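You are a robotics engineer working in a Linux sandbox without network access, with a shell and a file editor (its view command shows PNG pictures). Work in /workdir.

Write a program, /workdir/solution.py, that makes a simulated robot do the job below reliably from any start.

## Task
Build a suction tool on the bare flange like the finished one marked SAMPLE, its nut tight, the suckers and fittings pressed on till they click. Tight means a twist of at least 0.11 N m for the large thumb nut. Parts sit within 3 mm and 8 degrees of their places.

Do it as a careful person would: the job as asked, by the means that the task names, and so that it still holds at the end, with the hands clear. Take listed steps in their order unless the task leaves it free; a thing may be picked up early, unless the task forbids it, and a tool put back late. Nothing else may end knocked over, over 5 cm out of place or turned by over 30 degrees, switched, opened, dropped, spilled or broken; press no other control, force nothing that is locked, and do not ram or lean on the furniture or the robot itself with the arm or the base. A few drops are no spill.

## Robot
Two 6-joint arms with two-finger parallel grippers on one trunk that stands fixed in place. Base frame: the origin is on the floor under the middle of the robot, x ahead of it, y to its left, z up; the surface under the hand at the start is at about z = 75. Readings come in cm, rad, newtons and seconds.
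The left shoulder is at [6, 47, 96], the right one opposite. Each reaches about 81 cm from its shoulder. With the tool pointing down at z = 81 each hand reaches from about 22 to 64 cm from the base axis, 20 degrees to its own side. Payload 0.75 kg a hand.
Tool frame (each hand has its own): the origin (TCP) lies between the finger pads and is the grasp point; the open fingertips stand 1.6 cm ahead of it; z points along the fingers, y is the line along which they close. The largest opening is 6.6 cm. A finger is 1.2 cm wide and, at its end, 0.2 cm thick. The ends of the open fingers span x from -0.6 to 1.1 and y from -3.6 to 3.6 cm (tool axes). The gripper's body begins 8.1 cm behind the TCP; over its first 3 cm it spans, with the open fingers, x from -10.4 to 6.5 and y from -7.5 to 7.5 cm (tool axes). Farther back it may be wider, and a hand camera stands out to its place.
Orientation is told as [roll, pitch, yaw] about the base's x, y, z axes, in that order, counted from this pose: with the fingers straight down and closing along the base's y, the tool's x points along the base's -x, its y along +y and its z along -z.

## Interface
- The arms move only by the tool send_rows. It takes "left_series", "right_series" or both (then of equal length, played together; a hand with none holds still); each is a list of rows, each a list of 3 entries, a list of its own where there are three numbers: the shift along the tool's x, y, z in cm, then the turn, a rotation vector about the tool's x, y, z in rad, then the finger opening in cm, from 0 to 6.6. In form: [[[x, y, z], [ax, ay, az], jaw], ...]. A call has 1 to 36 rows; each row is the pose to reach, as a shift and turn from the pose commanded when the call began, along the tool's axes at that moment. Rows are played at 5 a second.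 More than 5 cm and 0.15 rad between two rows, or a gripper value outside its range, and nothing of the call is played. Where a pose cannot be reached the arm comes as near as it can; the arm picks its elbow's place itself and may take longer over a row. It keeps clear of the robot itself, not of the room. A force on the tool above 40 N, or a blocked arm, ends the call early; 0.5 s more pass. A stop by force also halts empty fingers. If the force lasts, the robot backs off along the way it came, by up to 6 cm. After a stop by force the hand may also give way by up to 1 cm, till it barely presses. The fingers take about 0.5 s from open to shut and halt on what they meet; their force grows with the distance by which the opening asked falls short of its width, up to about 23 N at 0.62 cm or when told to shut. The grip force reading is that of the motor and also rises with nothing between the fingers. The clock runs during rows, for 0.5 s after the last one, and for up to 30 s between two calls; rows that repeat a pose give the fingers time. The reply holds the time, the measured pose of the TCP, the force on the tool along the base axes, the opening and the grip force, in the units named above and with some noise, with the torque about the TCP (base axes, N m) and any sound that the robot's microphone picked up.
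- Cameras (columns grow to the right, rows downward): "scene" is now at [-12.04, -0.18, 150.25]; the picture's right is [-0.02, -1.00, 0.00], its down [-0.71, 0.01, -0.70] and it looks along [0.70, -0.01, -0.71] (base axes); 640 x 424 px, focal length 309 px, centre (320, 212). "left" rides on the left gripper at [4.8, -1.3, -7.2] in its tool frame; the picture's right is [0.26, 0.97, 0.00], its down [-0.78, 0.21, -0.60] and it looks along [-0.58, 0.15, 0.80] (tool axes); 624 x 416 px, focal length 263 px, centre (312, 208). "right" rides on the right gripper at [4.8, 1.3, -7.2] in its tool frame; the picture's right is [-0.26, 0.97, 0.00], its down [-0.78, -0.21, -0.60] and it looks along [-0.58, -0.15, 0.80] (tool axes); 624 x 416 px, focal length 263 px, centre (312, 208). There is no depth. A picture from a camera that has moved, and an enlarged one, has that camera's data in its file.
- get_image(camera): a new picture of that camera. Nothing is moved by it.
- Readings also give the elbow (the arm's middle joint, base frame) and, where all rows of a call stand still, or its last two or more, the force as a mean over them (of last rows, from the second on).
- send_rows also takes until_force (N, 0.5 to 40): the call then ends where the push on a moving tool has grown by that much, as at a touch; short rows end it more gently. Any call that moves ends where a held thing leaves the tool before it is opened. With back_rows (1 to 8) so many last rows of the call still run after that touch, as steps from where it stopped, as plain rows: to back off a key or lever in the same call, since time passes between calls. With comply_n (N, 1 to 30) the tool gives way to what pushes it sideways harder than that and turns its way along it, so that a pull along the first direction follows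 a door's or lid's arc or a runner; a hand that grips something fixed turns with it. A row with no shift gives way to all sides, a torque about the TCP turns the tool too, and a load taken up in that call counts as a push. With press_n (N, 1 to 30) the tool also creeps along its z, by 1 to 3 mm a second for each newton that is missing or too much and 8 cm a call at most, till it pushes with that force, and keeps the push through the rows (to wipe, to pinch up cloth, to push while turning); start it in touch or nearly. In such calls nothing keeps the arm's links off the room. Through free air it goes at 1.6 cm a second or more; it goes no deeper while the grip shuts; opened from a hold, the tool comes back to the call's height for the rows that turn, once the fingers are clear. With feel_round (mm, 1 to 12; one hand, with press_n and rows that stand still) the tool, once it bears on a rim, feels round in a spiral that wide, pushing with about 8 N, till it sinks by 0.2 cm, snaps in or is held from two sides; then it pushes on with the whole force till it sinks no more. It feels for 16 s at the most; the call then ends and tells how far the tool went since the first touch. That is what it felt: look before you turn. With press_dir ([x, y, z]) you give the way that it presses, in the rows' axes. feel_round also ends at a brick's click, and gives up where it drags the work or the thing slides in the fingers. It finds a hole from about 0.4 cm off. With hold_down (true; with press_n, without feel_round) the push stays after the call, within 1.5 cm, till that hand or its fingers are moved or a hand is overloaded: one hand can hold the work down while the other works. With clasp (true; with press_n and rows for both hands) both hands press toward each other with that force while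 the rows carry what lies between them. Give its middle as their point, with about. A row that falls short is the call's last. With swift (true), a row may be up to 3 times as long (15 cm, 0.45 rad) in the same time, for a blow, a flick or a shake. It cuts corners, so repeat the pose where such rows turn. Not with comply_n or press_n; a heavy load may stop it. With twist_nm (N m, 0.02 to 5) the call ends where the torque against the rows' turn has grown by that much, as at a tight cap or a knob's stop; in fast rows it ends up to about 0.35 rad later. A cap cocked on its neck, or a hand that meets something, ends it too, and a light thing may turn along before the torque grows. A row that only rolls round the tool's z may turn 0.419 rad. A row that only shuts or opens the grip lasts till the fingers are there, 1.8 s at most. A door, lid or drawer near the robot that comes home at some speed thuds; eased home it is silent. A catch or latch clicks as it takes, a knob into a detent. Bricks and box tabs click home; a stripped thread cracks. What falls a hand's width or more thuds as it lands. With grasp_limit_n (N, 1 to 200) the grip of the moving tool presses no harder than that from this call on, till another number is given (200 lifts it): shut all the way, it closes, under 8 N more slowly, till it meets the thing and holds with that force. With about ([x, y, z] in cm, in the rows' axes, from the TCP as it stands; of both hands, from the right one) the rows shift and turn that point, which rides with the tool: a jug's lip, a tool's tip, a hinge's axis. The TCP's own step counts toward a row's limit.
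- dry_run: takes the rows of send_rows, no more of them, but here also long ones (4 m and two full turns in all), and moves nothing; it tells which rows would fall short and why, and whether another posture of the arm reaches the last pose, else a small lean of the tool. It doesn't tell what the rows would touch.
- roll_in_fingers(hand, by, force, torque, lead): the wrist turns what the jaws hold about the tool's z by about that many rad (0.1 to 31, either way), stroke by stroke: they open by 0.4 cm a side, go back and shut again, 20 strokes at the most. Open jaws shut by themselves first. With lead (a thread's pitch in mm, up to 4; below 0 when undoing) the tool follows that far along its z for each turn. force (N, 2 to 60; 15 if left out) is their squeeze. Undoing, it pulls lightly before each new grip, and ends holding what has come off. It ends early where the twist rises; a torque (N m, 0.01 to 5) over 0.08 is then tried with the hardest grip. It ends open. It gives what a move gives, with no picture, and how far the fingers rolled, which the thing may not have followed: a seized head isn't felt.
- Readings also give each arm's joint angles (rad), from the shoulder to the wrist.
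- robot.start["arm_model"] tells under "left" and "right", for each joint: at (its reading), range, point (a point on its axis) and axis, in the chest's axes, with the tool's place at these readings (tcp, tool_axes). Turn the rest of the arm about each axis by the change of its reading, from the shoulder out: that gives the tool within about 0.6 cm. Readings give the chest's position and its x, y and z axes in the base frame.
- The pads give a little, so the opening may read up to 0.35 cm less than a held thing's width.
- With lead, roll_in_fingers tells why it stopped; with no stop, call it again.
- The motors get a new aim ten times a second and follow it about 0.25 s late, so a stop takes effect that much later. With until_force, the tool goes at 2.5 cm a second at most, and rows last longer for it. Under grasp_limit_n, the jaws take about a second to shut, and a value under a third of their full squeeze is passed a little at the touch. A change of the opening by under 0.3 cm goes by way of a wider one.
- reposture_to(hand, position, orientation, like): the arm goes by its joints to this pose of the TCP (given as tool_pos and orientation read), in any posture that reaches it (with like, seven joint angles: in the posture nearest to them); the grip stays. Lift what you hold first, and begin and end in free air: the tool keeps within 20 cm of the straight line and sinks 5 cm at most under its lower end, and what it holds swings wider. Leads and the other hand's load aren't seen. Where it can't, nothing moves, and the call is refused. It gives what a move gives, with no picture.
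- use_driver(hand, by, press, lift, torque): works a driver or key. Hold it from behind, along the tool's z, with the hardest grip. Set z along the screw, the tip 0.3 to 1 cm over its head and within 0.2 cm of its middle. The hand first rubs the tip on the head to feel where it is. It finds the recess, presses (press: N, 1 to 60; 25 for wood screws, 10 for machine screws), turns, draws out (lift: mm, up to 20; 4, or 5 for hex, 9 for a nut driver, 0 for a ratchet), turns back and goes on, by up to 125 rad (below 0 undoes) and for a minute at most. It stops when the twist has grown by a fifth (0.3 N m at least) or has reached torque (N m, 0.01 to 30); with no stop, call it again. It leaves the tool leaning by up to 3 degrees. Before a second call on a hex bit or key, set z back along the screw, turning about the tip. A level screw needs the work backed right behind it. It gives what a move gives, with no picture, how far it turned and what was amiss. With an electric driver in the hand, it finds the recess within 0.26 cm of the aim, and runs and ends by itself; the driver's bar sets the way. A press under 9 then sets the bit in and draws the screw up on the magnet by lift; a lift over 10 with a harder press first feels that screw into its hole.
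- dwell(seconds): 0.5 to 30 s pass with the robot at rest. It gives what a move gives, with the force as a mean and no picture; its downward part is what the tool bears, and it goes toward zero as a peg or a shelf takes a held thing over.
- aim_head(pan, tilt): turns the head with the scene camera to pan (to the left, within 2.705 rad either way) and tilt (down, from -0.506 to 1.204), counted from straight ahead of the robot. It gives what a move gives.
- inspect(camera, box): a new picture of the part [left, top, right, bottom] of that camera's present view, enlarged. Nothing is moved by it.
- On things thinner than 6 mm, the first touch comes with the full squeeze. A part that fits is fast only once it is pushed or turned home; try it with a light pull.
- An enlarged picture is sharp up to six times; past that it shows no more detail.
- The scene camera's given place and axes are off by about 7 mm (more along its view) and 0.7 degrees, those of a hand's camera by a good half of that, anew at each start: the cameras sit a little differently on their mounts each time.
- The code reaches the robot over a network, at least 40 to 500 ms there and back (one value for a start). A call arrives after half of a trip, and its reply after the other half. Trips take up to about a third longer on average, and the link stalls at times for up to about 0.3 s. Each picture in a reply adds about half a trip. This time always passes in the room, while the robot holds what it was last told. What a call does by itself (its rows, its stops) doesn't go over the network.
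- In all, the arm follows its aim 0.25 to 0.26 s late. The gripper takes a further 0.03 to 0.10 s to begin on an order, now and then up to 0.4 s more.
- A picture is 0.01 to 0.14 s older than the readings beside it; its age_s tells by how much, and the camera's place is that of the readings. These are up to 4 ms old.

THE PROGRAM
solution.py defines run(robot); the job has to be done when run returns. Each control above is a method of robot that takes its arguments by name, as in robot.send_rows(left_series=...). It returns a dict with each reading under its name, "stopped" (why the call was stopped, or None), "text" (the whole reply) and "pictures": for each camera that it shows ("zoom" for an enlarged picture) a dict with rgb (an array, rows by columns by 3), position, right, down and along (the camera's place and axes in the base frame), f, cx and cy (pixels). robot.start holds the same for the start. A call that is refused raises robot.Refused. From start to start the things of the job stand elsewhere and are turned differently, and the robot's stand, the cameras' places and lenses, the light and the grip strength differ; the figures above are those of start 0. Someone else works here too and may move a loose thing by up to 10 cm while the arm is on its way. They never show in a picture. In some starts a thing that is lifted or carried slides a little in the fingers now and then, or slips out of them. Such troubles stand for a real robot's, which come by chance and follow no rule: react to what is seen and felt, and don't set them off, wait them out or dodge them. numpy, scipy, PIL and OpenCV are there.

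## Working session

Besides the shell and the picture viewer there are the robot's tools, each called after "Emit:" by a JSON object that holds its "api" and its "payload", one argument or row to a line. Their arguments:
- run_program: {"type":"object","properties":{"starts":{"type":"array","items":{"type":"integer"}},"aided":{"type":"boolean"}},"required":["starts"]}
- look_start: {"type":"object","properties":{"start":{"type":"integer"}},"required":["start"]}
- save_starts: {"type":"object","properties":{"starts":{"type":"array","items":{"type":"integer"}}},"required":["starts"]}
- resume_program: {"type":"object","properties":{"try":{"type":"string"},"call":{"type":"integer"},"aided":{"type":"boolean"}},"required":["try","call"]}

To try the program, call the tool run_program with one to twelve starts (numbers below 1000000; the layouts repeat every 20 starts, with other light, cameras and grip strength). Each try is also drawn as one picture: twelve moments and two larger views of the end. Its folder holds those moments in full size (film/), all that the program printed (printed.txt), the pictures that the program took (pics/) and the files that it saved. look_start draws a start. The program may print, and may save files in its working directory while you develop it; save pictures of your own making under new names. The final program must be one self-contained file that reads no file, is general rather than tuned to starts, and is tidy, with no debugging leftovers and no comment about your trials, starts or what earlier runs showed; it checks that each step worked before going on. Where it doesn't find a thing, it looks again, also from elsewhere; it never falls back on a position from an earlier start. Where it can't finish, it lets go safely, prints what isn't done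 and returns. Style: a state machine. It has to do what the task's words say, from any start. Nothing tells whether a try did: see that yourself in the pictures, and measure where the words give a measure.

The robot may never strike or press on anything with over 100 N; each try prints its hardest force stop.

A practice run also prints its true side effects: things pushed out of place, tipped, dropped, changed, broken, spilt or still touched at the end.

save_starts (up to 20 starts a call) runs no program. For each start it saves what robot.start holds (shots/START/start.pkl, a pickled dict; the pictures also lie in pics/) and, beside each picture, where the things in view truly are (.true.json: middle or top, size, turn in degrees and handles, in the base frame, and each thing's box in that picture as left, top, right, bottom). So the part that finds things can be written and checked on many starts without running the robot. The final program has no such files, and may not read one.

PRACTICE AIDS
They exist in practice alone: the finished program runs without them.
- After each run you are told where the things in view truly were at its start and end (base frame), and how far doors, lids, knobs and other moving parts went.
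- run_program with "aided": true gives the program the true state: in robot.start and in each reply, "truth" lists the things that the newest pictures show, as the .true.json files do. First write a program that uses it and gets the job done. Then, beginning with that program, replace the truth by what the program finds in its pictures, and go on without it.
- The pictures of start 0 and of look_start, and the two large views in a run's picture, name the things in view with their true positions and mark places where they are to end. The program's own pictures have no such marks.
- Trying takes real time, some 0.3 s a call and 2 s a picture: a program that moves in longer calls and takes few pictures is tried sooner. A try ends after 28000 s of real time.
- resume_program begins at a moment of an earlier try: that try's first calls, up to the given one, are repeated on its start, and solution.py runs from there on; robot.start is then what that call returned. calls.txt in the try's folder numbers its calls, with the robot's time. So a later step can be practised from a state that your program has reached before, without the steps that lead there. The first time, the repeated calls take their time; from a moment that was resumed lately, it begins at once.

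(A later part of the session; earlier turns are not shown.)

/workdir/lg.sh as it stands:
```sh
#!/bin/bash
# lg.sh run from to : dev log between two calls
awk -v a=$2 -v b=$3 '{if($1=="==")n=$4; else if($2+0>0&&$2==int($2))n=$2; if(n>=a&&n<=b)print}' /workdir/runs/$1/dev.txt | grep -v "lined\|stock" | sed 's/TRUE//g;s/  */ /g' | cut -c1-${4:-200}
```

Emit:
{"api": "run_program", "payload": {
  "starts": [62,72,73,74,75,76],
  "aided": true
}}

```text
start 62: the program ran to its end; ended at 1164 s after 626 calls; force stops 0; side effects: none; picture: runs/036_start62/film.png
truly, at the start (base frame, cm): bare tool flange middle [43.0, 8.6, 78.9], turned -88.0 degrees; red collar middle [29.9, 10.0, 76.2], turned -12.0 degrees; black cross arm middle [36.7, 26.5, 76.6], turned 178.0 degrees; white cross arm middle [34.4, -2.4, 76.1], turned -82.0 degrees; large thumb nut middle [28.5, -6.6, 75.7], turned 151.0 degrees; black hose fitting middle [44.5, -1.3, 76.2], turned 12.0 degrees; brass silencer middle [34.5, 11.7, 76.3], turned -170.0 degrees; blue sucker middle [24.7, 15.2, 76.1], turned -80.0 degrees; blue sucker middle [32.5, 16.1, 76.1], turned 3.0 degrees; blue sucker middle [37.1, -15.2, 76.1], turned -98.0 degrees; blue sucker middle [32.7, -23.5, 76.1], turned 67.0 degrees; small wooden holder middle [44.5, -12.0, 75.5], turned -90.0 degrees; short test block middle [55.0, -20.0, 78.7], turned -93.0 degrees; middle test block middle [63.0, -18.5, 79.5], turned -88.0 degrees; power switch middle [64.2, -28.2, 79.8], turned to 20.0 degrees (shut 0.0, open 20.0); down button middle [63.8, -32.7, 79.8], slid to -0.0 (shut 0.0, open 0.3)
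truly, at the end (base frame, cm): bare tool flange middle [34.8, 2.0, 78.9], turned -100.0 degrees; red collar middle [34.8, 2.0, 77.8], turned -23.0 degrees; black cross arm middle [34.8, 2.0, 80.6], turned 78.0 degrees; white cross arm middle [34.8, 2.0, 81.1], turned -11.0 degrees; large thumb nut middle [34.8, 2.0, 81.7], turned 125.0 degrees; black hose fitting middle [32.4, 6.0, 77.1], turned -59.0 degrees; brass silencer middle [31.2, -1.0, 77.1], turned -119.0 degrees; blue sucker middle [40.3, 0.9, 82.5], turned 105.0 degrees; blue sucker middle [35.9, 7.4, 82.5], turned -35.0 degrees; blue sucker middle [33.6, -3.5, 82.5], turned -80.0 degrees; blue sucker middle [29.2, 3.1, 82.5], turned 27.0 degrees; usb stick middle [51.4, -51.7, 75.4], turned -20.0 degrees; speed dial middle [64.2, -40.3, 80.4], turned to 70.0 degrees (shut 0.0, open 70.0); short test block middle [55.0, -20.0, 78.7], turned -93.0 degrees; probe button middle [64.1, -36.0, 79.8], slid to -0.0 (shut 0.0, open 0.3); small wooden holder middle [44.5, -12.0, 75.5], turned -90.0 degrees
truly, parts that move: power switch turns from 0 (shut) to 20 (open) degrees: 20 at the start, 20 to 20 on the way, 20 at the end; down button slides from 0 (shut) to 3 (open) mm: -0 at the start, -0 to -0 on the way, -0 at the end; speed dial turns from 0 (shut) to 70 (open) degrees: 70 at the start, 70 to 70 on the way, 70 at the end; probe button slides from 0 (shut) to 3 (open) mm: -0 at the start, -0 to -0 on the way, -0 at the end; parts scale tare button slides from 0 (shut) to 2 (open) mm: -0 at the start, -0 to -0 on the way, -0 at the end

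start 72: the program ran to its end; ended at 736 s after 521 calls; force stops 0; side effects: none; picture: runs/036_start72/film.png
truly, at the start (base frame, cm): bare tool flange middle [44.2, 2.7, 78.9], turned -8.0 degrees; red collar middle [27.1, 11.2, 76.2], turned 173.0 degrees; black cross arm middle [48.6, 19.3, 76.6], turned 85.0 degrees; white cross arm middle [32.3, -26.1, 76.1], turned 98.0 degrees; large thumb nut middle [27.9, -1.8, 75.7], turned -49.0 degrees; black hose fitting middle [34.0, -4.7, 76.2], turned -118.0 degrees; brass silencer middle [38.6, -11.0, 76.3], turned 174.0 degrees; blue sucker middle [36.4, 20.7, 76.1], turned 28.0 degrees; blue sucker middle [26.7, 6.1, 76.1], turned -99.0 degrees; blue sucker middle [37.4, -16.0, 76.1], turned -85.0 degrees; blue sucker middle [30.5, -14.6, 76.1], turned 14.0 degrees; small wooden holder middle [44.5, -17.0, 75.5], turned -90.0 degrees; short test block middle [55.0, -25.0, 78.7], turned -93.0 degrees; middle test block middle [63.0, -23.5, 79.5], turned -88.0 degrees
truly, at the end (base frame, cm): bare tool flange middle [35.7, 3.4, 78.9], turned -13.0 degrees; red collar middle [35.6, 3.4, 77.8], turned -170.0 degrees; black cross arm middle [35.7, 3.4, 80.6], turned 167.0 degrees; white cross arm middle [35.6, 3.4, 81.1], turned 76.0 degrees; large thumb nut middle [35.7, 3.4, 81.7], turned -27.0 degrees; black hose fitting middle [31.5, 1.2, 77.1], turned -145.0 degrees; brass silencer middle [38.5, -0.3, 77.1], turned -125.0 degrees; blue sucker middle [37.0, 8.8, 82.5], turned -19.0 degrees; blue sucker middle [41.1, 2.1, 82.5], turned 88.0 degrees; blue sucker middle [30.2, 4.7, 82.5], turned -98.0 degrees; blue sucker middle [34.3, -2.0, 82.5], turned 30.0 degrees;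 usb stick middle [51.4, -56.7, 75.4], turned -20.0 degrees; short test block middle [55.0, -25.0, 78.7], turned -93.0 degrees; small wooden holder middle [44.5, -17.0, 75.5], turned -90.0 degrees; down button middle [63.7, -37.7, 79.8], slid to -0.0 (shut 0.0, open 0.3); speed dial middle [64.2, -45.3, 80.4], turned to 70.0 degrees (shut 0.0, open 70.0)
truly, parts that move: down button slides from 0 (shut) to 3 (open) mm: -0 at the start, -0 to -0 on the way, -0 at the end; probe button slides from 0 (shut) to 3 (open) mm: -0 at the start, -0 to -0 on the way, -0 at the end; speed dial turns from 0 (shut) to 70 (open) degrees: 70 at the start, 70 to 70 on the way, 70 at the end; parts scale tare button slides from 0 (shut) to 2 (open) mm: -0 at the start, -0 to -0 on the way, -0 at the end

start 73: the program ran to its end; ended at 977 s after 657 calls; force stops 0; side effects: none; picture: runs/036_start73/film.png
truly, at the start (base frame, cm): bare tool flange middle [48.7, -8.2, 78.9], turned -119.0 degrees; red collar middle [37.1, -2.4, 76.2], turned 107.0 degrees; black cross arm middle [46.5, 16.7, 76.6], turned 53.0 degrees; white cross arm middle [32.1, -22.9, 76.1], turned -103.0 degrees; large thumb nut middle [41.8, 5.8, 75.7], turned 29.0 degrees; black hose fitting middle [29.9, -6.6, 76.2], turned -154.0 degrees; brass silencer middle [46.8, -39.9, 76.3], turned 108.0 degrees; blue sucker middle [28.7, 3.8, 76.1], turned -151.0 degrees; blue sucker middle [30.7, -1.5, 76.1], turned -92.0 degrees; blue sucker middle [38.6, -8.0, 76.1], turned 165.0 degrees; blue sucker middle [42.5, -31.7, 76.1], turned 124.0 degrees; small wooden holder middle [49.5, -27.0, 75.5], turned -90.0 degrees; short test block middle [60.0, -35.0, 78.7], turned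 -93.0 degrees; middle test block middle [68.0, -33.5, 79.5], turned -88.0 degrees; power switch middle [69.2, -43.2, 79.8], turned to 20.0 degrees (shut 0.0, open 20.0); down button middle [68.7, -47.7, 79.8], slid to -0.0 (shut 0.0, open 0.3)
truly, at the end (base frame, cm): bare tool flange middle [33.6, 15.9, 78.9], turned -136.0 degrees; red collar middle [33.6, 15.8, 77.8], turned 106.0 degrees; black cross arm middle [33.6, 15.8, 80.6], turned -137.0 degrees; white cross arm middle [33.6, 15.9, 81.1], turned -47.0 degrees; large thumb nut middle [33.6, 15.9, 81.7], turned -153.0 degrees; black hose fitting middle [34.1, 20.5, 77.1], turned -140.0 degrees; brass silencer middle [28.9, 15.5, 77.1], turned 107.0 degrees; blue sucker middle [37.6, 19.6, 82.5], turned -166.0 degrees; blue sucker middle [29.7, 20.0, 82.6], turned -71.0 degrees; blue sucker middle [37.4, 11.8, 82.5], turned 29.0 degrees; blue sucker middle [29.5, 12.0, 82.5], turned 123.0 degrees; small wooden holder middle [49.5, -27.0, 75.5], turned -90.0 degrees; short test block middle [60.0, -35.0, 78.7], turned -93.0 degrees
truly, parts that move: power switch turns from 0 (shut) to 20 (open) degrees: 20 at the start, 20 to 20 on the way, 20 at the end; down button slides from 0 (shut) to 3 (open) mm: -0 at the start, -0 to -0 on the way, -0 at the end; parts scale tare button slides from 0 (shut) to 2 (open) mm: -0 at the start, -0 to -0 on the way, -0 at the end; probe button slides from 0 (shut) to 3 (open) mm: -0 at the start, -0 to -0 on the way, -0 at the end; up button slides from 0 (shut) to 3 (open) mm: -0 at the start, -0 to -0 on the way, -0 at the end

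start 74: the program ran to its end; ended at 911 s after 600 calls; force stops 0; side effects: none; picture: runs/036_start74/film.png
truly, at the start (base frame, cm): bare tool flange middle [34.8, 15.4, 78.9], turned -102.0 degrees; red collar middle [51.3, 22.7, 76.2], turned 164.0 degrees; black cross arm middle [33.7, 33.6, 76.6], turned -102.0 degrees; white cross arm middle [48.9, 2.6, 76.1], turned -172.0 degrees; large thumb nut middle [33.4, -8.1, 75.7], turned -82.0 degrees; black hose fitting middle [43.8, -4.8, 76.2], turned -15.0 degrees; brass silencer middle [45.5, -16.0, 76.3], turned 124.0 degrees; blue sucker middle [50.8, 31.5, 76.1], turned -9.0 degrees; blue sucker middle [45.8, 14.2, 76.1], turned -74.0 degrees; blue sucker middle [44.2, 8.5, 76.1], turned -155.0 degrees; blue sucker middle [35.1, 4.9, 76.1], turned -157.0 degrees; small wooden holder middle [49.5, -7.0, 75.5], turned -90.0 degrees; short test block middle [60.0, -15.0, 78.7], turned -93.0 degrees; middle test block middle [68.0, -13.5, 79.5], turned -88.0 degrees; power switch middle [69.2, -23.2, 79.8], turned to 20.0 degrees (shut 0.0, open 20.0)
truly, at the end (base frame, cm): bare tool flange middle [32.9, 3.6, 78.9], turned -116.0 degrees; red collar middle [32.9, 3.6, 77.8], turned 94.0 degrees; black cross arm middle [32.9, 3.6, 80.6], turned -115.0 degrees; white cross arm middle [32.9, 3.6, 81.1], turned 155.0 degrees; large thumb nut middle [32.9, 3.6, 81.7], turned -123.0 degrees; black hose fitting middle [31.7, 8.1, 77.1], turned -41.0 degrees; brass silencer middle [28.6, 1.6, 77.1], turned 113.0 degrees; blue sucker middle [35.2, 8.7, 82.5], turned -77.0 degrees; blue sucker middle [37.9, 1.2, 82.5], turned -174.0 degrees; blue sucker middle [27.8, 6.0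, 82.5], turned -152.0 degrees; blue sucker middle [30.5, -1.5, 82.5], turned -148.0 degrees; usb stick middle [56.4, -46.7, 75.4], turned -20.0 degrees
truly, parts that move: power switch turns from 0 (shut) to 20 (open) degrees: 20 at the start, 20 to 20 on the way, 20 at the end; parts scale tare button slides from 0 (shut) to 2 (open) mm: -0 at the start, -0 to -0 on the way, -0 at the end; up button slides from 0 (shut) to 3 (open) mm: -0 at the start, -0 to -0 on the way, -0 at the end

start 75: the program ran to its end; ended at 1036 s after 562 calls; force stops 0; side effects: none; picture: runs/036_start75/film.png
truly, at the start (base frame, cm): bare tool flange middle [56.5, 3.2, 78.9], turned 159.0 degrees; red collar middle [39.9, 8.7, 76.2], turned -118.0 degrees; black cross arm middle [47.2, 20.5, 76.6], turned -49.0 degrees; white cross arm middle [42.2, -16.7, 76.1], turned 131.0 degrees; large thumb nut middle [49.9, -7.1, 75.7], turned 106.0 degrees; black hose fitting middle [34.1, 1.6, 76.2], turned -69.0 degrees; blue sucker middle [52.9, 34.7, 76.1], turned -171.0 degrees; blue sucker middle [40.5, 1.8, 76.1], turned -150.0 degrees; blue sucker middle [42.8, -5.6, 76.1], turned 131.0 degrees; blue sucker middle [55.0, -23.1, 76.1], turned 173.0 degrees; small wooden holder middle [54.5, -12.0, 75.5], turned -90.0 degrees; short test block middle [65.0, -20.0, 78.7], turned -93.0 degrees
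truly, at the end (base frame, cm): bare tool flange middle [35.6, 3.7, 78.9], turned 141.0 degrees; red collar middle [35.6, 3.7, 77.8], turned -127.0 degrees; black cross arm middle [35.6, 3.8, 80.6], turned -40.0 degrees; white cross arm middle [35.7, 3.7, 81.1], turned 52.0 degrees; large thumb nut middle [35.6, 3.7, 81.7], turned 113.0 degrees; black hose fitting middle [40.3, 3.8, 77.1], turned -170.0 degrees; brass silencer middle [34.7, 8.3, 77.1], turned -69.0 degrees; blue sucker middle [31.3, 7.3, 82.5], turned 24.0 degrees; blue sucker middle [39.1, 8.1, 82.5], turned 156.0 degrees; blue sucker middle [40.0, 0.2, 82.5], turned 154.0 degrees; blue sucker middle [32.2, -0.7, 82.5], turned -164.0 degrees; usb stick middle [61.4, -51.7, 75.4], turned -20.0 degrees
truly, parts that move: parts scale tare button slides from 0 (shut) to 2 (open) mm: -0 at the start, -0 to -0 on the way, -0 at the end; power switch turns from 0 (shut) to 20 (open) degrees: 20 at the start, 20 to 20 on the way, 20 at the end; emergency stop slides from 0 (shut) to 7 (open) mm: 0 at the start, 0 to 0 on the way, 0 at the end

start 76: the program ran to its end; ended at 971 s after 612 calls; force stops 0; side effects: none; picture: runs/036_start76/film.png
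truly, at the start (base frame, cm): bare tool flange middle [50.8, 0.7, 78.9], turned 177.0 degrees; red collar middle [46.2, 8.9, 76.2], turned 5.0 degrees; black cross arm middle [37.6, 11.8, 76.6], turned 117.0 degrees; white cross arm middle [39.0, -14.0, 76.1], turned -90.0 degrees; large thumb nut middle [34.2, -8.3, 75.7], turned 47.0 degrees; black hose fitting middle [50.8, -8.9, 76.2], turned 2.0 degrees; brass silencer middle [43.0, -7.7, 76.3], turned 157.0 degrees; blue sucker middle [62.4, -3.0, 76.1], turned 59.0 degrees; blue sucker middle [52.9, 12.5, 76.1], turned 138.0 degrees; blue sucker middle [37.6, -0.4, 76.1], turned -70.0 degrees; blue sucker middle [48.1, -13.8, 76.1], turned -103.0 degrees; small wooden holder middle [54.5, -17.0, 75.5], turned -90.0 degrees
truly, at the end (base frame, cm): bare tool flange middle [37.2, 2.7, 78.9], turned 164.0 degrees; red collar middle [37.2, 2.7, 77.8], turned -56.0 degrees; black cross arm middle [37.2, 2.7, 80.6], turned 165.0 degrees; white cross arm middle [37.2, 2.7, 81.1], turned -107.0 degrees; large thumb nut middle [37.2, 2.7, 81.7], turned 29.0 degrees; black hose fitting middle [41.5, 4.6, 77.1], turned -73.0 degrees; brass silencer middle [34.6, 6.6, 77.1], turned 128.0 degrees; blue sucker middle [42.6, 1.3, 82.5], turned 135.0 degrees; blue sucker middle [31.8, 4.2, 82.5], turned 144.0 degrees; blue sucker middle [38.8, 8.1, 82.5], turned -120.0 degrees; blue sucker middle [35.6, -2.6, 82.5], turned -85.0 degrees; usb stick middle [61.4, -56.7, 75.4], turned -20.0 degrees
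truly, parts that move: parts scale tare button slides from 0 (shut) to 2 (open) mm: -0 at the start, -0 to -0 on the way, -0 at the end
```

```bash
cd /workdir; for d in runs/036*; do echo $d; grep -h "PRINT\|pop\| nip " $d/dev.txt | cut -c1-150; done; cat sm.py | head -30
```

```text
runs/036_start62
    nip 413 0.16 Fz 5.3 w 2.38 1.8:0.25 [0.18] 1.9:0.29 [0.23] 2.0:0.05 [0.04]
PRINT 473 pull test True
PRINT 482 PICK: the sucker is not where it was seen -0.00/91 0.02/88
PRINT 496 examined PLAN [ 42.07 -22.37] t0 [0.81 0.8  0.24] TRUE suc [42.0, -22.8] z75.0 tilt0 yaw-100.0
PRINT 500 examined PLAN [ 32.78 -23.01] t0 [0.85 0.82 0.26] TRUE suc [32.7, -23.5] z75.0 tilt0 yaw67.0
PRINT 505 examined PLAN [32.77 16.3 ] t0 [0.88 0.87 0.27] TRUE suc [32.5, 16.1] z75.0 tilt0 yaw3.0
PRINT 626 The suction tool is built. 0.84/96 0.53/18 0.78/134 0.86/69
runs/036_start72
    nip 379 0.17 Fz 7.6 w 2.38 1.5:0.32 [0.26] 1.6:0.31 [0.25]
PRINT 521 The suction tool is built. 0.84/98 0.56/19 0.88/70 0.86/123
runs/036_start73
PRINT 238 SEAT: stopped in row 8 (left hand): the held thing left the tool; the commanded pose is now the measured one 
PRINT 268 examined PLAN [40.66  4.86] t0 [0.73 0.73 0.35] TRUE thu [41.2, 6.3] z75.0 tilt0 yaw29.0
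PRINT 278 SEAT: stopped in row 8 (left hand): the held thing left the tool; the commanded pose is now the measured one 
PRINT 308 examined PLAN [43.68  9.07] t180 [0.61 0.6  0.6 ] TRUE thu [44.3, 10.5] z75.0 tilt180 yaw-111.0
PRINT 329 examined PLAN [31.73 -9.12] t90 [0.63 0.62 0.62] TRUE thu [32.3, -7.2] z74.7 tilt90 yaw29.0
    nip 496 0.23 Fz 8.1 w 2.38 2.2:0.38 [0.31] 2.3:0.26 [0.25]
PRINT 657 The suction tool is built. 0.88/123 0.88/124 0.77/90 0.75/76
runs/036_start74
PRINT 16 CALIBRATE: the views of the flange disagree 0.99/144 0.84/323
PRINT 80 PUT_DOWN: stopped in row 8 (left hand): the held thing left the tool; the commanded pose is now the measured one 
    nip 440 0.2 Fz 7.3 w 2.36 1.9:0.31 [0.24] 2.0:0.30 [0.28] 2.1:0.29 [0.26]
PRINT 600 The suction tool is built. 0.83/116 0.87/71 0.84/26 0.90/126
runs/036_start75
    nip 419 0.2 Fz 5.2 w 2.35 2.2:0.29 [0.19] 2.3:0.19 [0.13] 2.4:0.18 [0.08] 2.5:0.32 [0.24] 2.6:0.39 [0.28]
PRINT 562 The suction tool is built. 0.85/58 0.87/123 0.86/90 0.95/124
runs/036_start76
    nip 420 0.24 Fz 8.1 w 2.36 1.9:0.23 [0.20] 2.0:0.30 [0.23] 2.1:0.40 [0.30]
PRINT 612 The suction tool is built. 0.78/98 0.60/20 0.77/86 0.90/124
import sys,glob,re
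for d in sorted(sum([glob.glob(f'/workdir/runs/{a}*') for a in sys.argv[1:]],[])):
    out=[]; w=0; L=open(d+'/dev.txt').read().split('\n'); ns=0; tw=""; oor=0
    for l in L:
        m=re.match(r'== (SEAT|PUT_DOWN|TIP_BACK) call (\d+).* (left|right) (\w+).* cost (\S+) lean (\d+)',l)
        if m: out.append(' %s:%s%s%s(%.0f/%s)'%(m[2],m[3][0].upper(),m[4][:3],dict(S='',P='>',T='^')[m[1][0]],abs(float(m[5])),m[6]))
        if 'wiggle' in l: out.append('w')
        if ' anew ' in l: out.append('G')
        if 'stroke' in l: ns+=1
        if ' nip ' in l: tw+=' '+l.split()[2]
        if l.startswith('PRINT') and 'is built' not in l: out.append('\n   '+l[6:110]+'\n   ')
        if '!!' in l and 'out of reach' in l:
            oor+=1
            if oor<3: out.append(' [OOR %s]'%l.split()[1])
        elif '!!' in l and "{'heard': 'snap'}" not in l: out.append('\n   '+l.strip()[:120]+'\n   ')
        if l.startswith('Traceback'): out.append(' CRASH')
        if l.startswith('END'): out.append((' nut %d/%s '%(ns,tw) if ns else ' ')+' '.join(l.split()[:7])+(' OOR %d'%oor if oor else ''))
    print(d.split('/')[-1],''.join(out).replace('\n   \n','\n'))
```

View /workdir/runs/036_start62/film.png

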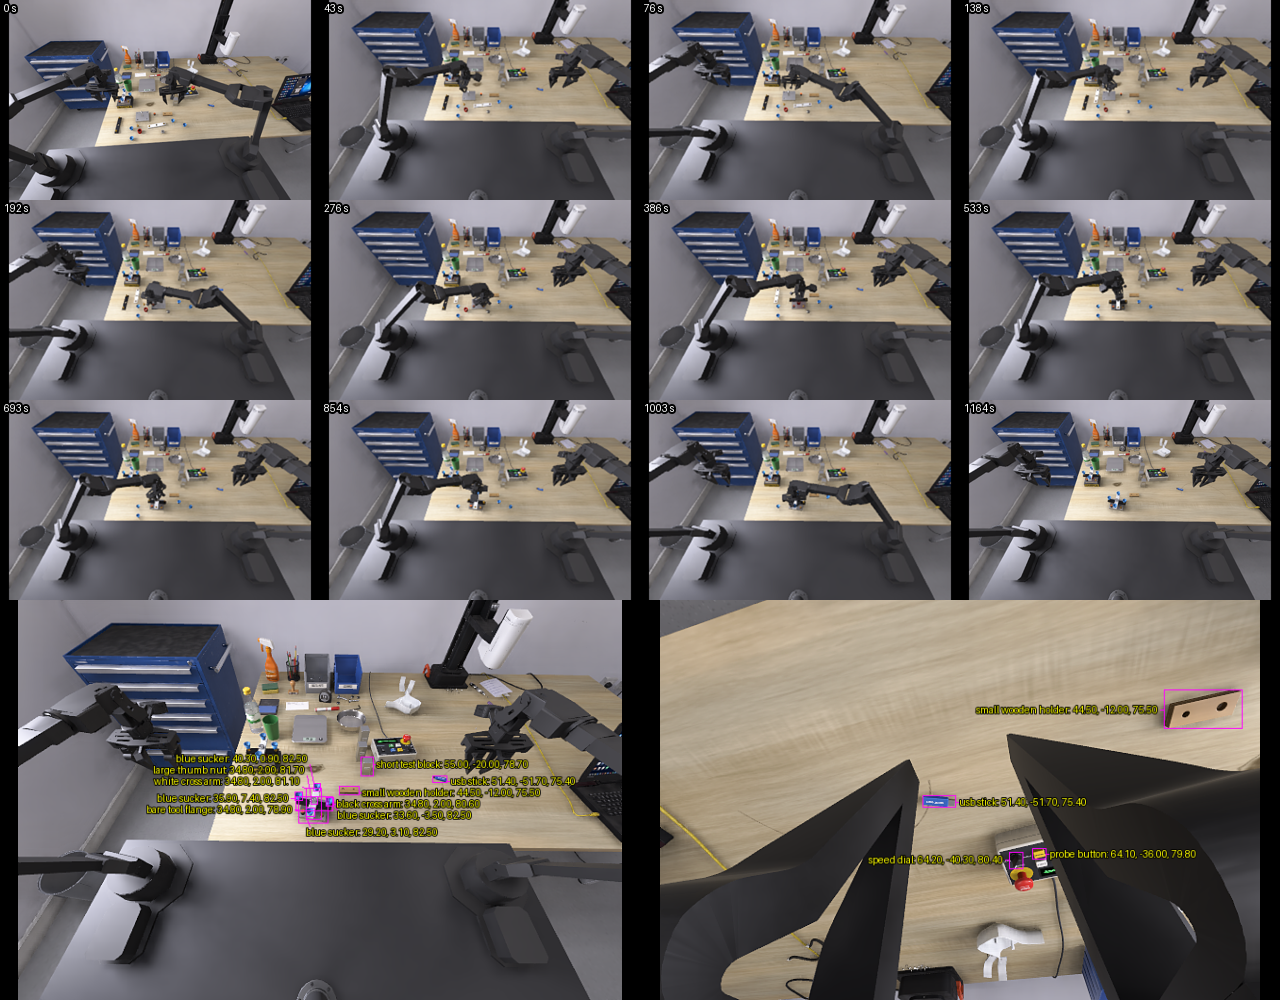

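```bash
cd /workdir; ls runs/033_start62/ck | sort -n | awk -F_ '$1>235 && $1<300' | tr '\n' ' '; cat resume.py; cat resume.txt; ./lg.sh 033_start62 238 270 160 | head -20
```

```text
245_plan.pkl 245_seat.pkl 246_recover.pkl 250_survey.pkl 259_check.pkl 259_plan.pkl 263_survey.pkl 272_examine.pkl 272_plan.pkl 276_survey.pkl 285_examine.pkl 285_plan.pkl 289_plan.pkl 289_recover.pkl 290_survey.pkl 299_examine.pkl 299_plan.pkl from dev import *
import dev,glob
def go(robot,now):
    run,call=open('/workdir/resume.txt').read().split()[:2]
    ck=sorted(glob.glob(f'/workdir/runs/{run}/ck/{call}_*.pkl'),key=os.path.getmtime)[0]; ck=os.path.basename(ck)[:-4]
    j=resumed(robot,now,run,ck)
    if j.transfer and not hasattr(j.transfer,'width'):
        j.transfer.width=j.transfer.thing.kind.width
        for h in j.hands: h.width=j.transfer.width
    j.run(State[ck.split('_',1)[1].upper()])
029_start48 430
 sight 238 white 0.72/229 [ 39.53 -23.97 75.04] [-0.02 0.01 44.89] whi [39.5, -24.4] z75.0 tilt0 yaw-134.0
 sight 240 white 0.73/225 [ 39.51 -23.97 75.04] [ 0.02 0.05 44.87] whi [39.5, -24.4] z75.0 tilt0 yaw-134.0
 held 0.71/217 [ 0.16 -0.03 1.03] [ 0.1 -0.6] w2.55 Fz -4.9
== SEAT call 245 t 494.6 real 630 right white cross arm cost 12.6 lean 1 head -56 [ 39.57 -23.95 76.59] -> [35.99 1.19 79.92] white cross arm on the post
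 !! 246 {'stopped': 'stopped in row 14 (right hand): the held thing left the tool; the commanded pose is now the measured one'}
PRINT 246 SEAT: stopped in row 14 (right hand): the held thing left the tool; the commanded pose is now the measured one 
== RECOVER call 246 t 499.3 real 634 
 release 246 [ 1.42 -10.23 4.26] [ 0.1 0.3 16.3] Fz -1.7
== SURVEY call 250 t 507.0 real 638 
== CHECK call 259 t 512.9 real 663 
 sight 261 flange 0.70/929 [35.77 1.38 74.96] [ -0.2 0.24 -90.12] fla [35.4, 0.9] z75.0 tilt0 yaw-89.0
 onflange white cross arm 0.11/286 0.10/283 [0.04 0.1 0.29] [0.15 1.92 0.36]
 sight 263 flange 0.65/838 [35.76 1.38 75. ] [ -0.26 0.09 -90.07] fla [35.4, 0.9] z75.0 tilt0 yaw-89.0
 onflange white cross arm 0.14/242 0.13/218 [-0.07 -0.01 0.01] [-3.23 -0.41 -1.16]
== SURVEY call 263 t 541.9 real 677 
```

```bash
cd /workdir; echo "033_start62 263" > resume.txt
```

```text
(no output)
```

Emit:
{"api": "resume_program", "payload": {
  "try": "033_start62",
  "call": 263,
  "aided": true
}}

```text
start 62: the program ran to its end; ended at 2048 s after 683 calls; force stops 0; side effects: none; picture: runs/037_start62/film.png
truly, at the start (base frame, cm): bare tool flange middle [43.0, 8.6, 78.9], turned -88.0 degrees; red collar middle [29.9, 10.0, 76.2], turned -12.0 degrees; black cross arm middle [36.7, 26.5, 76.6], turned 178.0 degrees; white cross arm middle [34.4, -2.4, 76.1], turned -82.0 degrees; large thumb nut middle [28.5, -6.6, 75.7], turned 151.0 degrees; black hose fitting middle [44.5, -1.3, 76.2], turned 12.0 degrees; brass silencer middle [34.5, 11.7, 76.3], turned -170.0 degrees; blue sucker middle [24.7, 15.2, 76.1], turned -80.0 degrees; blue sucker middle [32.5, 16.1, 76.1], turned 3.0 degrees; blue sucker middle [37.1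, -15.2, 76.1], turned -98.0 degrees; blue sucker middle [32.7, -23.5, 76.1], turned 67.0 degrees; small wooden holder middle [44.5, -12.0, 75.5], turned -90.0 degrees; short test block middle [55.0, -20.0, 78.7], turned -93.0 degrees; middle test block middle [63.0, -18.5, 79.5], turned -88.0 degrees; power switch middle [64.2, -28.2, 79.8], turned to 20.0 degrees (shut 0.0, open 20.0); down button middle [63.8, -32.7, 79.8], slid to -0.0 (shut 0.0, open 0.3)
truly, at the end (base frame, cm): bare tool flange middle [33.0, -4.2, 78.9], turned -93.0 degrees; red collar middle [33.1, -4.2, 77.8], turned -18.0 degrees; black cross arm middle [33.0, -4.2, 80.6], turned 87.0 degrees; white cross arm middle [33.0, -4.2, 81.1], turned 177.0 degrees; large thumb nut middle [33.0, -4.2, 81.7], turned -152.0 degrees; black hose fitting middle [30.2, -0.4, 77.1], turned -52.0 degrees; brass silencer middle [29.9, -7.6, 77.1], turned -111.0 degrees; blue sucker middle [27.4, -3.9, 82.5], turned -53.0 degrees; blue sucker middle [33.3, 1.4, 82.5], turned -58.0 degrees; blue sucker middle [38.6, -4.5, 82.5], turned 7.0 degrees; usb stick middle [51.4, -51.7, 75.4], turned -20.0 degrees; speed dial middle [64.2, -40.3, 80.4], turned to 70.0 degrees (shut 0.0, open 70.0); probe button middle [64.1, -36.0, 79.8], slid to -0.0 (shut 0.0, open 0.3); short test block middle [55.0, -20.0, 78.7], turned -93.0 degrees; cycle button middle [67.0, -35.7, 79.8], slid to -0.0 (shut 0.0, open 0.3); small wooden holder middle [44.5, -12.0, 75.5], turned -90.0 degrees
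truly, parts that move: power switch turns from 0 (shut) to 20 (open) degrees: 20 at the start, 20 to 20 on the way, 20 at the end; down button slides from 0 (shut) to 3 (open) mm: -0 at the start, -0 to -0 on the way, -0 at the end; speed dial turns from 0 (shut) to 70 (open) degrees: 70 at the start, 70 to 70 on the way, 70 at the end; probe button slides from 0 (shut) to 3 (open) mm: -0 at the start, -0 to -0 on the way, -0 at the end; parts scale tare button slides from 0 (shut) to 2 (open) mm: -0 at the start, -0 to -0 on the way, -0 at the end; up button slides from 0 (shut) to 3 (open) mm: -0 at the start, -0 to -0 on the way, -0 at the end; emergency stop slides from 0 (shut) to 7 (open) mm: 0 at the start, 0 to 0 on the way, 0 at the end; cycle button slides from 0 (shut) to 3 (open) mm: -0 at the start, -0 to -0 on the way, -0 at the end
```

```bash
cd /workdir; python3 sm.py 037 | head -40; tail -5 runs/037*/dev.txt | cut -c1-600
```

```text
037_start62 
   276 examined PLAN [ 38.19 -12.36] t6 [0.72 0.67 0.55] TRUE whi [38.0, -12.8] z75.0 tilt5 yaw-155.0
    285:Rwhi>(2/8) 304:Rwhi(4/1)w 342:Rthu(0/2)w 506:Lsuc(0/8) 540:Rsuc(0/3)
   573 PICK: the sucker is not where it was seen -0.00/79 -0.00/79
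   587 examined PLAN [ 32.76 -23.02] t0 [0.84 0.84 0.26] TRUE suc [32.7, -23.5] z75.0 tilt0 yaw67.0
   592 examined PLAN [26.12 12.02] t0 [0.87 0.86 0.26] TRUE suc [25.7, 12.0] z75.0 tilt0 yaw-4.0
    602:Lsuc(0/8) 637:Rsuc(0/1)
   671 INSPECT: the first sucker on the black arm does not look right 0.76/71 0.74/125 0.74/124 0.71/81
    679:Rsuc(1/5)
   700 pull test False
   700 PRESS: the sucker does not click home 
   !! 702 {'heard': 'pop'}
    713:Rsuc(8/2)
   714 SEAT: the sucker is no longer in the fingers 
   !! 745 {'heard': 'thud, thud, thud'}
   748 examined SURVEY [ 31.49 -18.32] t74 [0.27 0.26 0.25] TRUE suc [29.1, -11.3] z81.4 tilt1 yaw-55.0
   776 examined SURVEY [ 50.99 -51.5 ] t74 [0.3  0.28 0.27] TRUE suc [40.2, -12.2] z81.4 tilt2 yaw5.0
   808 examined SURVEY [ 31.09 -14.91] t74 [0.73 0.56 0.51] TRUE suc [29.1, -11.3] z81.4 tilt1 yaw-55.0
   840 examined PLAN [32.17 -7.77] t180 [0.61 0.56 0.54] TRUE suc [35.1, -6.2] z81.4 tilt1 yaw-60.0
    849:Rfla>(0/7)
   859 PICK: the sucker is not where it was seen -0.00/144 -0.00/144
   888 examined SURVEY [ 51.  -51.4] t74 [0.33 0.31 0.29] TRUE suc [39.2, 3.3] z81.4 tilt2 yaw5.0
   921 examined PLAN [31.08  7.75] t180 [0.56 0.56 0.51] TRUE suc [34.1, 9.4] z81.4 tilt1 yaw-60.0
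    934:Rfla>(0/7)
   945 PICK: the sucker is not where it was seen 0.09/140 0.13/141
   946 Not done: first sucker on the black arm 
   
  sight 942 flange 0.66/706 [33.26 -3.68 75.06] [ -0.14  -0.07 -93.81] TRUE fla [33.0, -4.2] z75.0 tilt0 yaw-93.0
== PICK call 942 t 2027.2 real 2280 left sucker cost 22.2 lean 45 head -67 [31.08  7.75 78.54] -> [33.79  8.33 76.35] 
PRINT 945 PICK: the sucker is not where it was seen 0.09/140 0.13/141
== FINISH call 945 t 2041.0 real 2290 
PRINT 946 Not done: first sucker on the black arm 
```

```bash
cd /workdir; ./lg.sh 037_start62 500 750 260 | grep -v "stock\|lined" | head -90
```

```text
 sight 500 sucker 0.86/73 [25.03 15.21 74.93] [ -0.03 0.01 -30. ] suc [24.7, 15.2] z75.0 tilt0 yaw-80.0
 held 0.82/66 [0.11 0.02 0.25] [8.2 1.2] w2.20 Fz -4.1
== SEAT call 506 t 986.9 real 1047 left sucker cost -0.2 lean 8 head 49 [24.83 15.58 76.49] -> [28.71 0.34 81.29] second sucker on the white arm
 seat 509 held 0.81/66 [0.12 0.02 0.22] [8.3 1.5] w2.20 | fl 0.69/374 0.64/166 err [-0.51 0.5 3.43] [-0.4 0.4 -2.1] Fz -0.9 suc [28.0, 0.4] z84.8 tilt1 yaw-64.0 fla [33.9, -1.4] z75.0 tilt0 yaw-102.0
 seat 512 held 0.82/66 [0.12 0.02 0.24] [8.3 1.6] w2.20 | fl 0.66/376 0.67/186 err [-0.21 -0.08 1.32] [-0.1 0.5 -0.1] Fz 0.5 suc [28.2, -0.3] z82.7 tilt1 yaw-62.0 fla [33.9, -1.4] z75.0 tilt0 yaw-102.0
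 seat 517 held 0.83/69 [0.12 0.03 0.22] [7.2 1. ] w2.20 | fl 0.58/355 0.67/160 err [0.05 0.01 0.52] [ 1.9 -0.8 1.7] Fz 3.2 suc [28.4, -0.2] z81.9 tilt1 yaw-62.0 fla [33.9, -1.4] z75.0 tilt0 yaw-102.0
== PRESS call 517 t 1002.8 real 1078 
 seat 521 held 0.81/71 [0.14 0.03 0.21] [5.1 0.6] w2.20 | fl 0.62/387 0.65/194 err [0.05 0.02 0.25] [ 4.1 -0.7 -0.4] Fz 6.8 suc [28.4, -0.3] z81.5 tilt3 yaw-63.0 fla [33.9, -1.4] z75.0 tilt0 yaw-102.0
 !! 524 {'heard': 'snap'}
 seat 527 held 0.84/69 [0.11 0.03 0.17] [8.3 0.4] w2.19 | fl 0.63/372 0.69/187 err [ 0.03 0.02 -0.08] [ 0.9 -1.1 0.3] Fz 1.3 suc [28.4, -0.2] z81.2 tilt1 yaw-64.0 fla [33.9, -1.4] z75.0 tilt0 yaw-102.0
 release 527 [ 0.03 0.02 -0.08] [ 0.9 -1.1 0.3] Fz 1.3
== PICK call 530 t 1023.8 real 1115 right sucker cost -0.1 lean 0 head 0 [ 37.41 -15.51 75. ] -> [39.94 -2.34 81.55] first sucker on the white arm
 sight 533 sucker 0.88/70 [ 37.54 -15.45 74.99] [-0.02 -0.01 45. ] suc [37.4, -15.9] z75.0 tilt0 yaw-92.0
 sight 535 sucker 0.87/82 [ 37.57 -15.43 74.97] [-0.04 -0.03 45. ] suc [37.4, -15.9] z75.0 tilt0 yaw-92.0
 held 0.76/77 [ 0.04 -0.07 0.77] [1.2 0.3] w2.39 Fz -3.9
== SEAT call 540 t 1045.9 real 1135 right sucker cost -0.1 lean 3 head 101 [ 37.44 -15.34 76.72] -> [39.94 -2.34 81.55] first sucker on the white arm
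 seat 543 held 0.74/77 [ 0.02 -0.08 0.63] [ 1.2 -0.1] w2.32 | fl 0.56/473 0.59/131 err [-0.06 0.15 3.73] [ 1.3 -0.2 2.1] Fz -0.6 suc [39.3, -2.9] z85.3 tilt2 yaw10.0 fla [33.9, -1.4] z75.0 tilt0 yaw-102.0
 seat 546 held 0.70/77 [ 0.04 -0.06 0.59] [ 0.6 -0.1] w2.32 | fl 0.62/427 0.54/81 err [0.28 0.2 1.13] [0.7 0.6 0.4] Fz 2.3 suc [39.0, -2.7] z82.6 tilt1 yaw9.0 fla [33.9, -1.4] z75.0 tilt0 yaw-102.0
 seat 551 held 0.74/72 [ 0.04 -0.06 0.55] [ 3.8 -0. ] w2.30 | fl 0.60/376 0.79/57 err [0.03 0. 0.63] [-1.3 1.4 0.5] Fz 1.9 suc [39.4, -2.8] z82.0 tilt2 yaw7.0 fla [33.9, -1.4] z75.0 tilt0 yaw-102.0
 seat 554 held 0.75/71 [ 0.04 -0.06 0.55] [ 4.1 -0.1] w2.30 | fl 0.60/377 0.79/56 err [0.04 0.01 0.47] [-1.3 1.4 0.7] Fz 2.5 suc [39.4, -2.8] z81.9 tilt2 yaw7.0 fla [33.9, -1.4] z75.0 tilt0 yaw-102.0
== PRESS call 554 t 1067.1 real 1176 
 seat 557 held 0.73/75 [-0.07 -0.07 0.59] [ 1.5 -0.5] w2.28 | fl 0.61/376 0.78/55 err [ 0.06 -0.03 0.16] [1.5 1.3 0.1] Fz 6.2 suc [39.4, -2.8] z81.6 tilt2 yaw5.0 fla [33.9, -1.4] z75.0 tilt0 yaw-102.0
 seat 560 held 0.69/68 [-0.1 -0.08 0.34] [1.8 0.1] w2.05 | fl 0.63/325 0.77/52 err [ 0.09 -0. 0.01] [1.4 1.9 0.6] Fz 6.5 suc [39.4, -2.9] z81.5 tilt3 yaw-3.0 fla [33.9, -1.4] z75.0 tilt0 yaw-102.0
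 !! 564 {'heard': 'snap'}
 seat 567 held 0.78/65 [ 0.02 -0.07 0.23] [4.6 0.5] w2.05 | fl 0.64/321 0.73/51 err [ 0.04 -0.01 -0.15] [-0.6 2.5 -0.4] Fz 0.6 suc [39.3, -2.8] z81.2 tilt3 yaw-4.0 fla [33.9, -1.4] z75.0 tilt0 yaw-102.0
 release 567 [ 0.04 -0.01 -0.15] [-0.6 2.5 -0.4] Fz 0.6
== PICK call 570 t 1092.0 real 1218 left sucker cost -0.3 lean 0 head 1 [32.82 16.65 75. ] -> [35.46 4.54 81.25] second sucker on the black arm
PRINT 573 PICK: the sucker is not where it was seen -0.00/79 -0.00/79
== RECOVER call 573 t 1102.7 real 1227 
== SURVEY call 574 t 1106.0 real 1229 
== EXAMINE call 583 t 1111.6 real 1242 
PRINT 587 examined PLAN [ 32.76 -23.02] t0 [0.84 0.84 0.26] suc [32.7, -23.5] z75.0 tilt0 yaw67.0
== EXAMINE call 587 t 1129.3 real 1253 
PRINT 592 examined PLAN [26.12 12.02] t0 [0.87 0.86 0.26] suc [25.7, 12.0] z75.0 tilt0 yaw-4.0
== PICK call 592 t 1145.6 real 1268 left sucker cost -0.1 lean 7 head 43 [26.12 12.02 74.91] -> [35.28 4.38 81.31] second sucker on the black arm
 sight 594 sucker 0.93/70 [26.07 12.03 74.91] [ -0.08 0.01 -15. ] suc [25.7, 12.0] z75.0 tilt0 yaw-4.0
 sight 596 sucker 0.87/73 [26.08 12.03 74.9 ] [ -0.09 0.02 -15. ] suc [25.7, 12.0] z75.0 tilt0 yaw-4.0
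 held 0.90/62 [0.42 0.03 0.48] [ 7.8 -0.1] w2.26 Fz -4.1
== SEAT call 602 t 1166.9 real 1285 left sucker cost -0.2 lean 8 head -34 [26.33 12.05 76.66] -> [35.28 4.38 81.31] second sucker on the black arm
 seat 605 held 0.83/64 [0.46 0.01 0.42] [7.1 0.3] w2.26 | fl 0.63/446 0.58/74 err [-0.41 -0.11 3.56] [ 1. -0.2 -1.7] Fz -0.6 suc [34.9, 4.4] z84.9 tilt1 yaw-75.0 fla [33.9, -1.4] z75.0 tilt0 yaw-102.0
 seat 608 held 0.79/66 [0.47 0.01 0.41] [6.9 0.4] w2.26 | fl 0.62/455 0.53/60 err [ 0.03 -0.03 1.51] [ 0.3 -0.5 -0.2] Fz 2.5 suc [35.0, 4.0] z82.8 tilt1 yaw-74.0 fla [33.9, -1.4] z75.0 tilt0 yaw-102.0
 seat 611 held 0.79/67 [0.35 0.02 0.17] [4.5 0.7] w2.13 | fl 0.69/391 0.64/46 err [-0.08 0.02 0.64] [ 2.3 -0.8 0.1] Fz 2.3 suc [35.0, 4.0] z82.0 tilt2 yaw-73.0 fla [33.9, -1.4] z75.0 tilt0 yaw-102.0
 seat 614 held 0.79/67 [0.36 0.01 0.15] [4.4 0.7] w2.13 | fl 0.70/386 0.60/44 err [-0.09 0.02 0.56] [ 2.4 -1. 0.4] Fz 3.3 suc [35.1, 4.1] z81.8 tilt2 yaw-72.0 fla [33.9, -1.4] z75.0 tilt0 yaw-102.0
== PRESS call 614 t 1185.1 real 1322 
 seat 617 held 0.83/67 [0.36 0. 0.1 ] [0.5 2.2] w2.05 | fl 0.70/388 0.58/45 err [-0.09 0.04 0.32] [6.2 0.3 0.5] Fz 6.8 suc [35.1, 4.0] z81.5 tilt5 yaw-67.0 fla [33.9, -1.4] z75.0 tilt0 yaw-102.0
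 !! 620 {'heard': 'snap'}
 seat 623 held 0.84/67 [0.36 0. 0.09] [0.4 2.3] w2.05 | fl 0.70/413 0.61/44 err [-0.07 0.03 -0.04] [ 0.7 -0.4 0.1] Fz 2.0 suc [35.1, 4.1] z81.3 tilt1 yaw-68.0 fla [33.9, -1.4] z75.0 tilt0 yaw-102.0
 release 623 [-0.07 0.03 -0.04] [ 0.7 -0.4 0.1] Fz 2.0
== PICK call 626 t 1205.5 real 1360 right sucker cost -0.3 lean 0 head 4 [ 32.76 -23.02 75.01] -> [33.42 -6.7 81.47] first sucker on the black arm
 sight 629 sucker 0.86/72 [ 32.74 -23.03 75.01] [-0.04 -0.03 45. ] suc [32.7, -23.5] z75.0 tilt0 yaw67.0
 sight 631 sucker 0.80/83 [ 32.74 -23.02 75. ] [-0.06 -0.04 45. ] suc [32.7, -23.5] z75.0 tilt0 yaw67.0
 held 0.77/69 [ 0.31 -0.07 0.79] [ 0.1 -0.1] w2.22 Fz -4.7
== SEAT call 637 t 1227.8 real 1377 right sucker cost -0.3 lean 1 head 23 [ 32.76 -23.14 76.98] -> [33.42 -6.7 81.47] first sucker on the black arm
 seat 640 held 0.69/71 [ 0.26 -0.09 0.82] [-3.1 -0.3] w2.22 | fl 0.60/627 0.58/183 err [-0.17 -0.24 3.63] [3.7 0. 3. ] Fz -0.4 suc [32.7, -7.1] z85.1 tilt1 yaw102.0 fla [33.9, -1.4] z75.0 tilt0 yaw-102.0
 seat 643 held 0.73/70 [ 0.26 -0.09 0.84] [-3.5 -0.5] w2.22 | fl 0.65/557 0.69/117 err [-0.23 0.16 0.97] [ 1.7 -0.7 -0.2] Fz -2.1 suc [32.3, -7.1] z82.3 tilt2 yaw99.0 fla [33.9, -1.4] z75.0 tilt0 yaw-102.0
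 seat 649 held 0.73/70 [ 0.25 -0.1 0.85] [-3.3 -0.5] w2.22 | fl 0.61/560 0.59/107 err [ 0.04 -0.06 0.52] [ 1.2 -0.2 0.6] Fz 3.0 suc [32.4, -7.0] z81.8 tilt4 yaw99.0 fla [33.9, -1.4] z75.0 tilt0 yaw-102.0
== PRESS call 649 t 1245.1 real 1406 
 seat 652 held 0.73/70 [ 0.25 -0.1 0.85] [-3.3 -0.5] w2.22 | fl 0.62/560 0.56/104 err [ 0.01 -0.05 0.24] [0.8 0.1 0.3] Fz 6.5 suc [32.5, -7.0] z81.6 tilt4 yaw99.0 fla [33.9, -1.4] z75.0 tilt0 yaw-102.0
 seat 655 held 0.74/70 [ 0.25 -0.1 0.81] [-1.1 -0.1] w2.22 | fl 0.64/559 0.62/97 err [ 0.06 -0.06 0.04] [-0.8 0.4 0.3] Fz 6.6 suc [32.4, -7.1] z81.2 tilt7 yaw100.0 fla [33.9, -1.4] z75.0 tilt0 yaw-102.0
 !! 656 {'heard': 'snap'}
 seat 659 held 0.78/66 [ 0.31 -0.11 0.65] [ 4. -0.1] w2.20 | fl 0.66/527 0.62/87 err [-0.04 -0.06 -0.04] [-6.6 0.7 0.5] Fz 0.0 suc [32.4, -7.1] z80.9 tilt13 yaw100.0 fla [33.9, -1.5] z75.0 tilt0 yaw-102.0
 seat 663 held 0.77/66 [ 0.31 -0.11 0.65] [ 4.2 -0.2] w2.20 | fl 0.66/483 0.67/89 err [-0.06 -0.06 0.17] [-0.9 -0.1 0.4] Fz -0.3 suc [32.4, -7.1] z81.3 tilt6 yaw99.0 fla [33.8, -1.5] z75.0 tilt0 yaw-102.0
 release 663 [-0.06 -0.06 0.17] [-0.9 -0.1 0.4] Fz -0.3
== INSPECT call 666 t 1271.9 real 1455 
 sight 667 flange 0.61/776 [34.29 -1.1 75.04] [ -1.27 0.1 -104.77] fla [33.8, -1.5] z75.0 tilt0 yaw-102.0
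 sight 669 flange 0.35/13 0.68/136 0.91/68 0.59/982 [34.24 -1.09 75. ] [ -0.63 0.25 -104.31] fla [33.8, -1.5] z75.0 tilt0 yaw-102.0
 sight 671 flange 0.64/73 0.72/125 0.81/85 0.56/1121 [34.16 -1.08 75.05] [ -0.26 0.08 -104.24] fla [33.8, -1.5] z75.0 tilt0 yaw-102.0
PRINT 671 INSPECT: the first sucker on the black arm does not look right 0.76/71 0.74/125 0.74/124 0.71/81
== CHECK call 671 t 1282.5 real 1466 
 sight 672 flange 0.55/1122 [34.15 -1.09 75.06] [ -0.16 0.14 -104.19] fla [33.8, -1.5] z75.0 tilt0 yaw-102.0
 onflange sucker 0.71/77 0.59/77 [ 0.02 -0.03 -0.1 ] [ 5.03 -0.82 0.02]
== PICK call 672 t 1282.5 real 1468 right sucker cost -0.8 lean 5 head 34 [32.72 -6.52 81.27] -> [32.72 -6.52 81.27] first sucker on the black arm
 sight 674 sucker 0.79/71 [32.67 -6.46 81.28] [-2.2 -4.55 90.89] suc [32.4, -7.1] z81.3 tilt6 yaw99.0
 sight 676 sucker 0.78/82 [32.68 -6.44 81.31] [-2.21 -4.53 90.89] suc [32.4, -7.1] z81.3 tilt6 yaw99.0
 held 0.77/66 [ 0.31 -0.11 0.65] [ 4.2 -0.2] w2.20 Fz 2.3
== SEAT call 679 t 1300.7 real 1482 right sucker cost -0.8 lean 5 head 34 [32.72 -6.52 81.27] -> [32.72 -6.52 81.27] first sucker on the black arm
 seat 681 held 0.69/80 [-0.08 -0.08 0.57] [-2.3 1.2] w2.30 | fl 0.55/603 0.37/180 err [0.03 0.04 0.02] [-1.6 1.9 0.9] Fz 2.3 suc [32.4, -7.1] z81.3 tilt6 yaw99.0 fla [33.8, -1.5] z75.0 tilt0 yaw-102.0
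== PRESS call 681 t 1300.7 real 1486 
 seat 684 held 0.72/80 [-0.07 -0.08 0.54] [-2.4 0.8] w2.30 | fl 0.53/597 0.34/179 err [ 0.04 -0.02 -0.1 ] [-0.4 1.3 0.9] Fz 4.6 suc [32.4, -7.1] z81.1 tilt6 yaw99.0 fla [33.8, -1.5] z75.0 tilt0 yaw-102.0
 seat 687 held 0.73/80 [-0.07 -0.08 0.54] [-2.3 0.6] w2.30 | fl 0.55/598 0.35/179 err [ 0.04 -0.02 -0.17] [-0.3 0.9 1. ] Fz 5.8 suc [32.4, -7.1] z81.0 tilt6 yaw99.0 fla [33.8, -1.6] z75.0 tilt0 yaw-102.0
 seat 690 held 0.70/80 [-0.07 -0.08 0.5 ] [-1.6 0.2] w2.28 | fl 0.55/594 0.36/178 err [ 0.04 -0.01 -0.22] [-0.6 0.7 0.8] Fz 7.1 suc [32.4, -7.2] z81.0 tilt6 yaw100.0 fla [33.8, -1.6] z75.0 tilt0 yaw-102.0
 seat 693 held 0.72/74 [-0.11 -0.08 0.38] [-0.4 0.2] w2.19 | fl 0.55/590 0.35/175 err [ 0.05 -0.03 -0.22] [-1.5 0.7 0.9] Fz 7.7 suc [32.3, -7.3] z80.9 tilt8 yaw101.0 fla [33.8, -1.6] z75.0 tilt0 yaw-103.0
 seat 696 held 0.72/73 [-0.13 -0.08 0.32] [0.8 0.2] w2.17 | fl 0.55/586 0.35/174 err [ 0.12 -0.02 -0.27] [-1.8 1. 0.3] Fz 7.6 suc [32.3, -7.4] z80.9 tilt8 yaw102.0 fla [33.8, -1.7] z75.0 tilt0 yaw-103.0
 seat 700 held 0.71/76 [ 0.01 -0.07 0.08] [-1. -1.6] w2.15 | fl 0.53/597 0.36/171 err [-0.05 0.01 0.33] [-3.5 1.1 -0.1] Fz -5.3 suc [32.4, -7.1] z81.5 tilt6 yaw103.0 fla [33.8, -1.7] z75.0 tilt0 yaw-103.0
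PRINT 700 pull test False
PRINT 700 PRESS: the sucker does not click home 
== RECOVER call 700 t 1325.8 real 1548 
== SURVEY call 701 t 1330.1 real 1555 
 !! 702 {'heard': 'pop'}
== SEARCH call 710 t 1336.2 real 1578 
```

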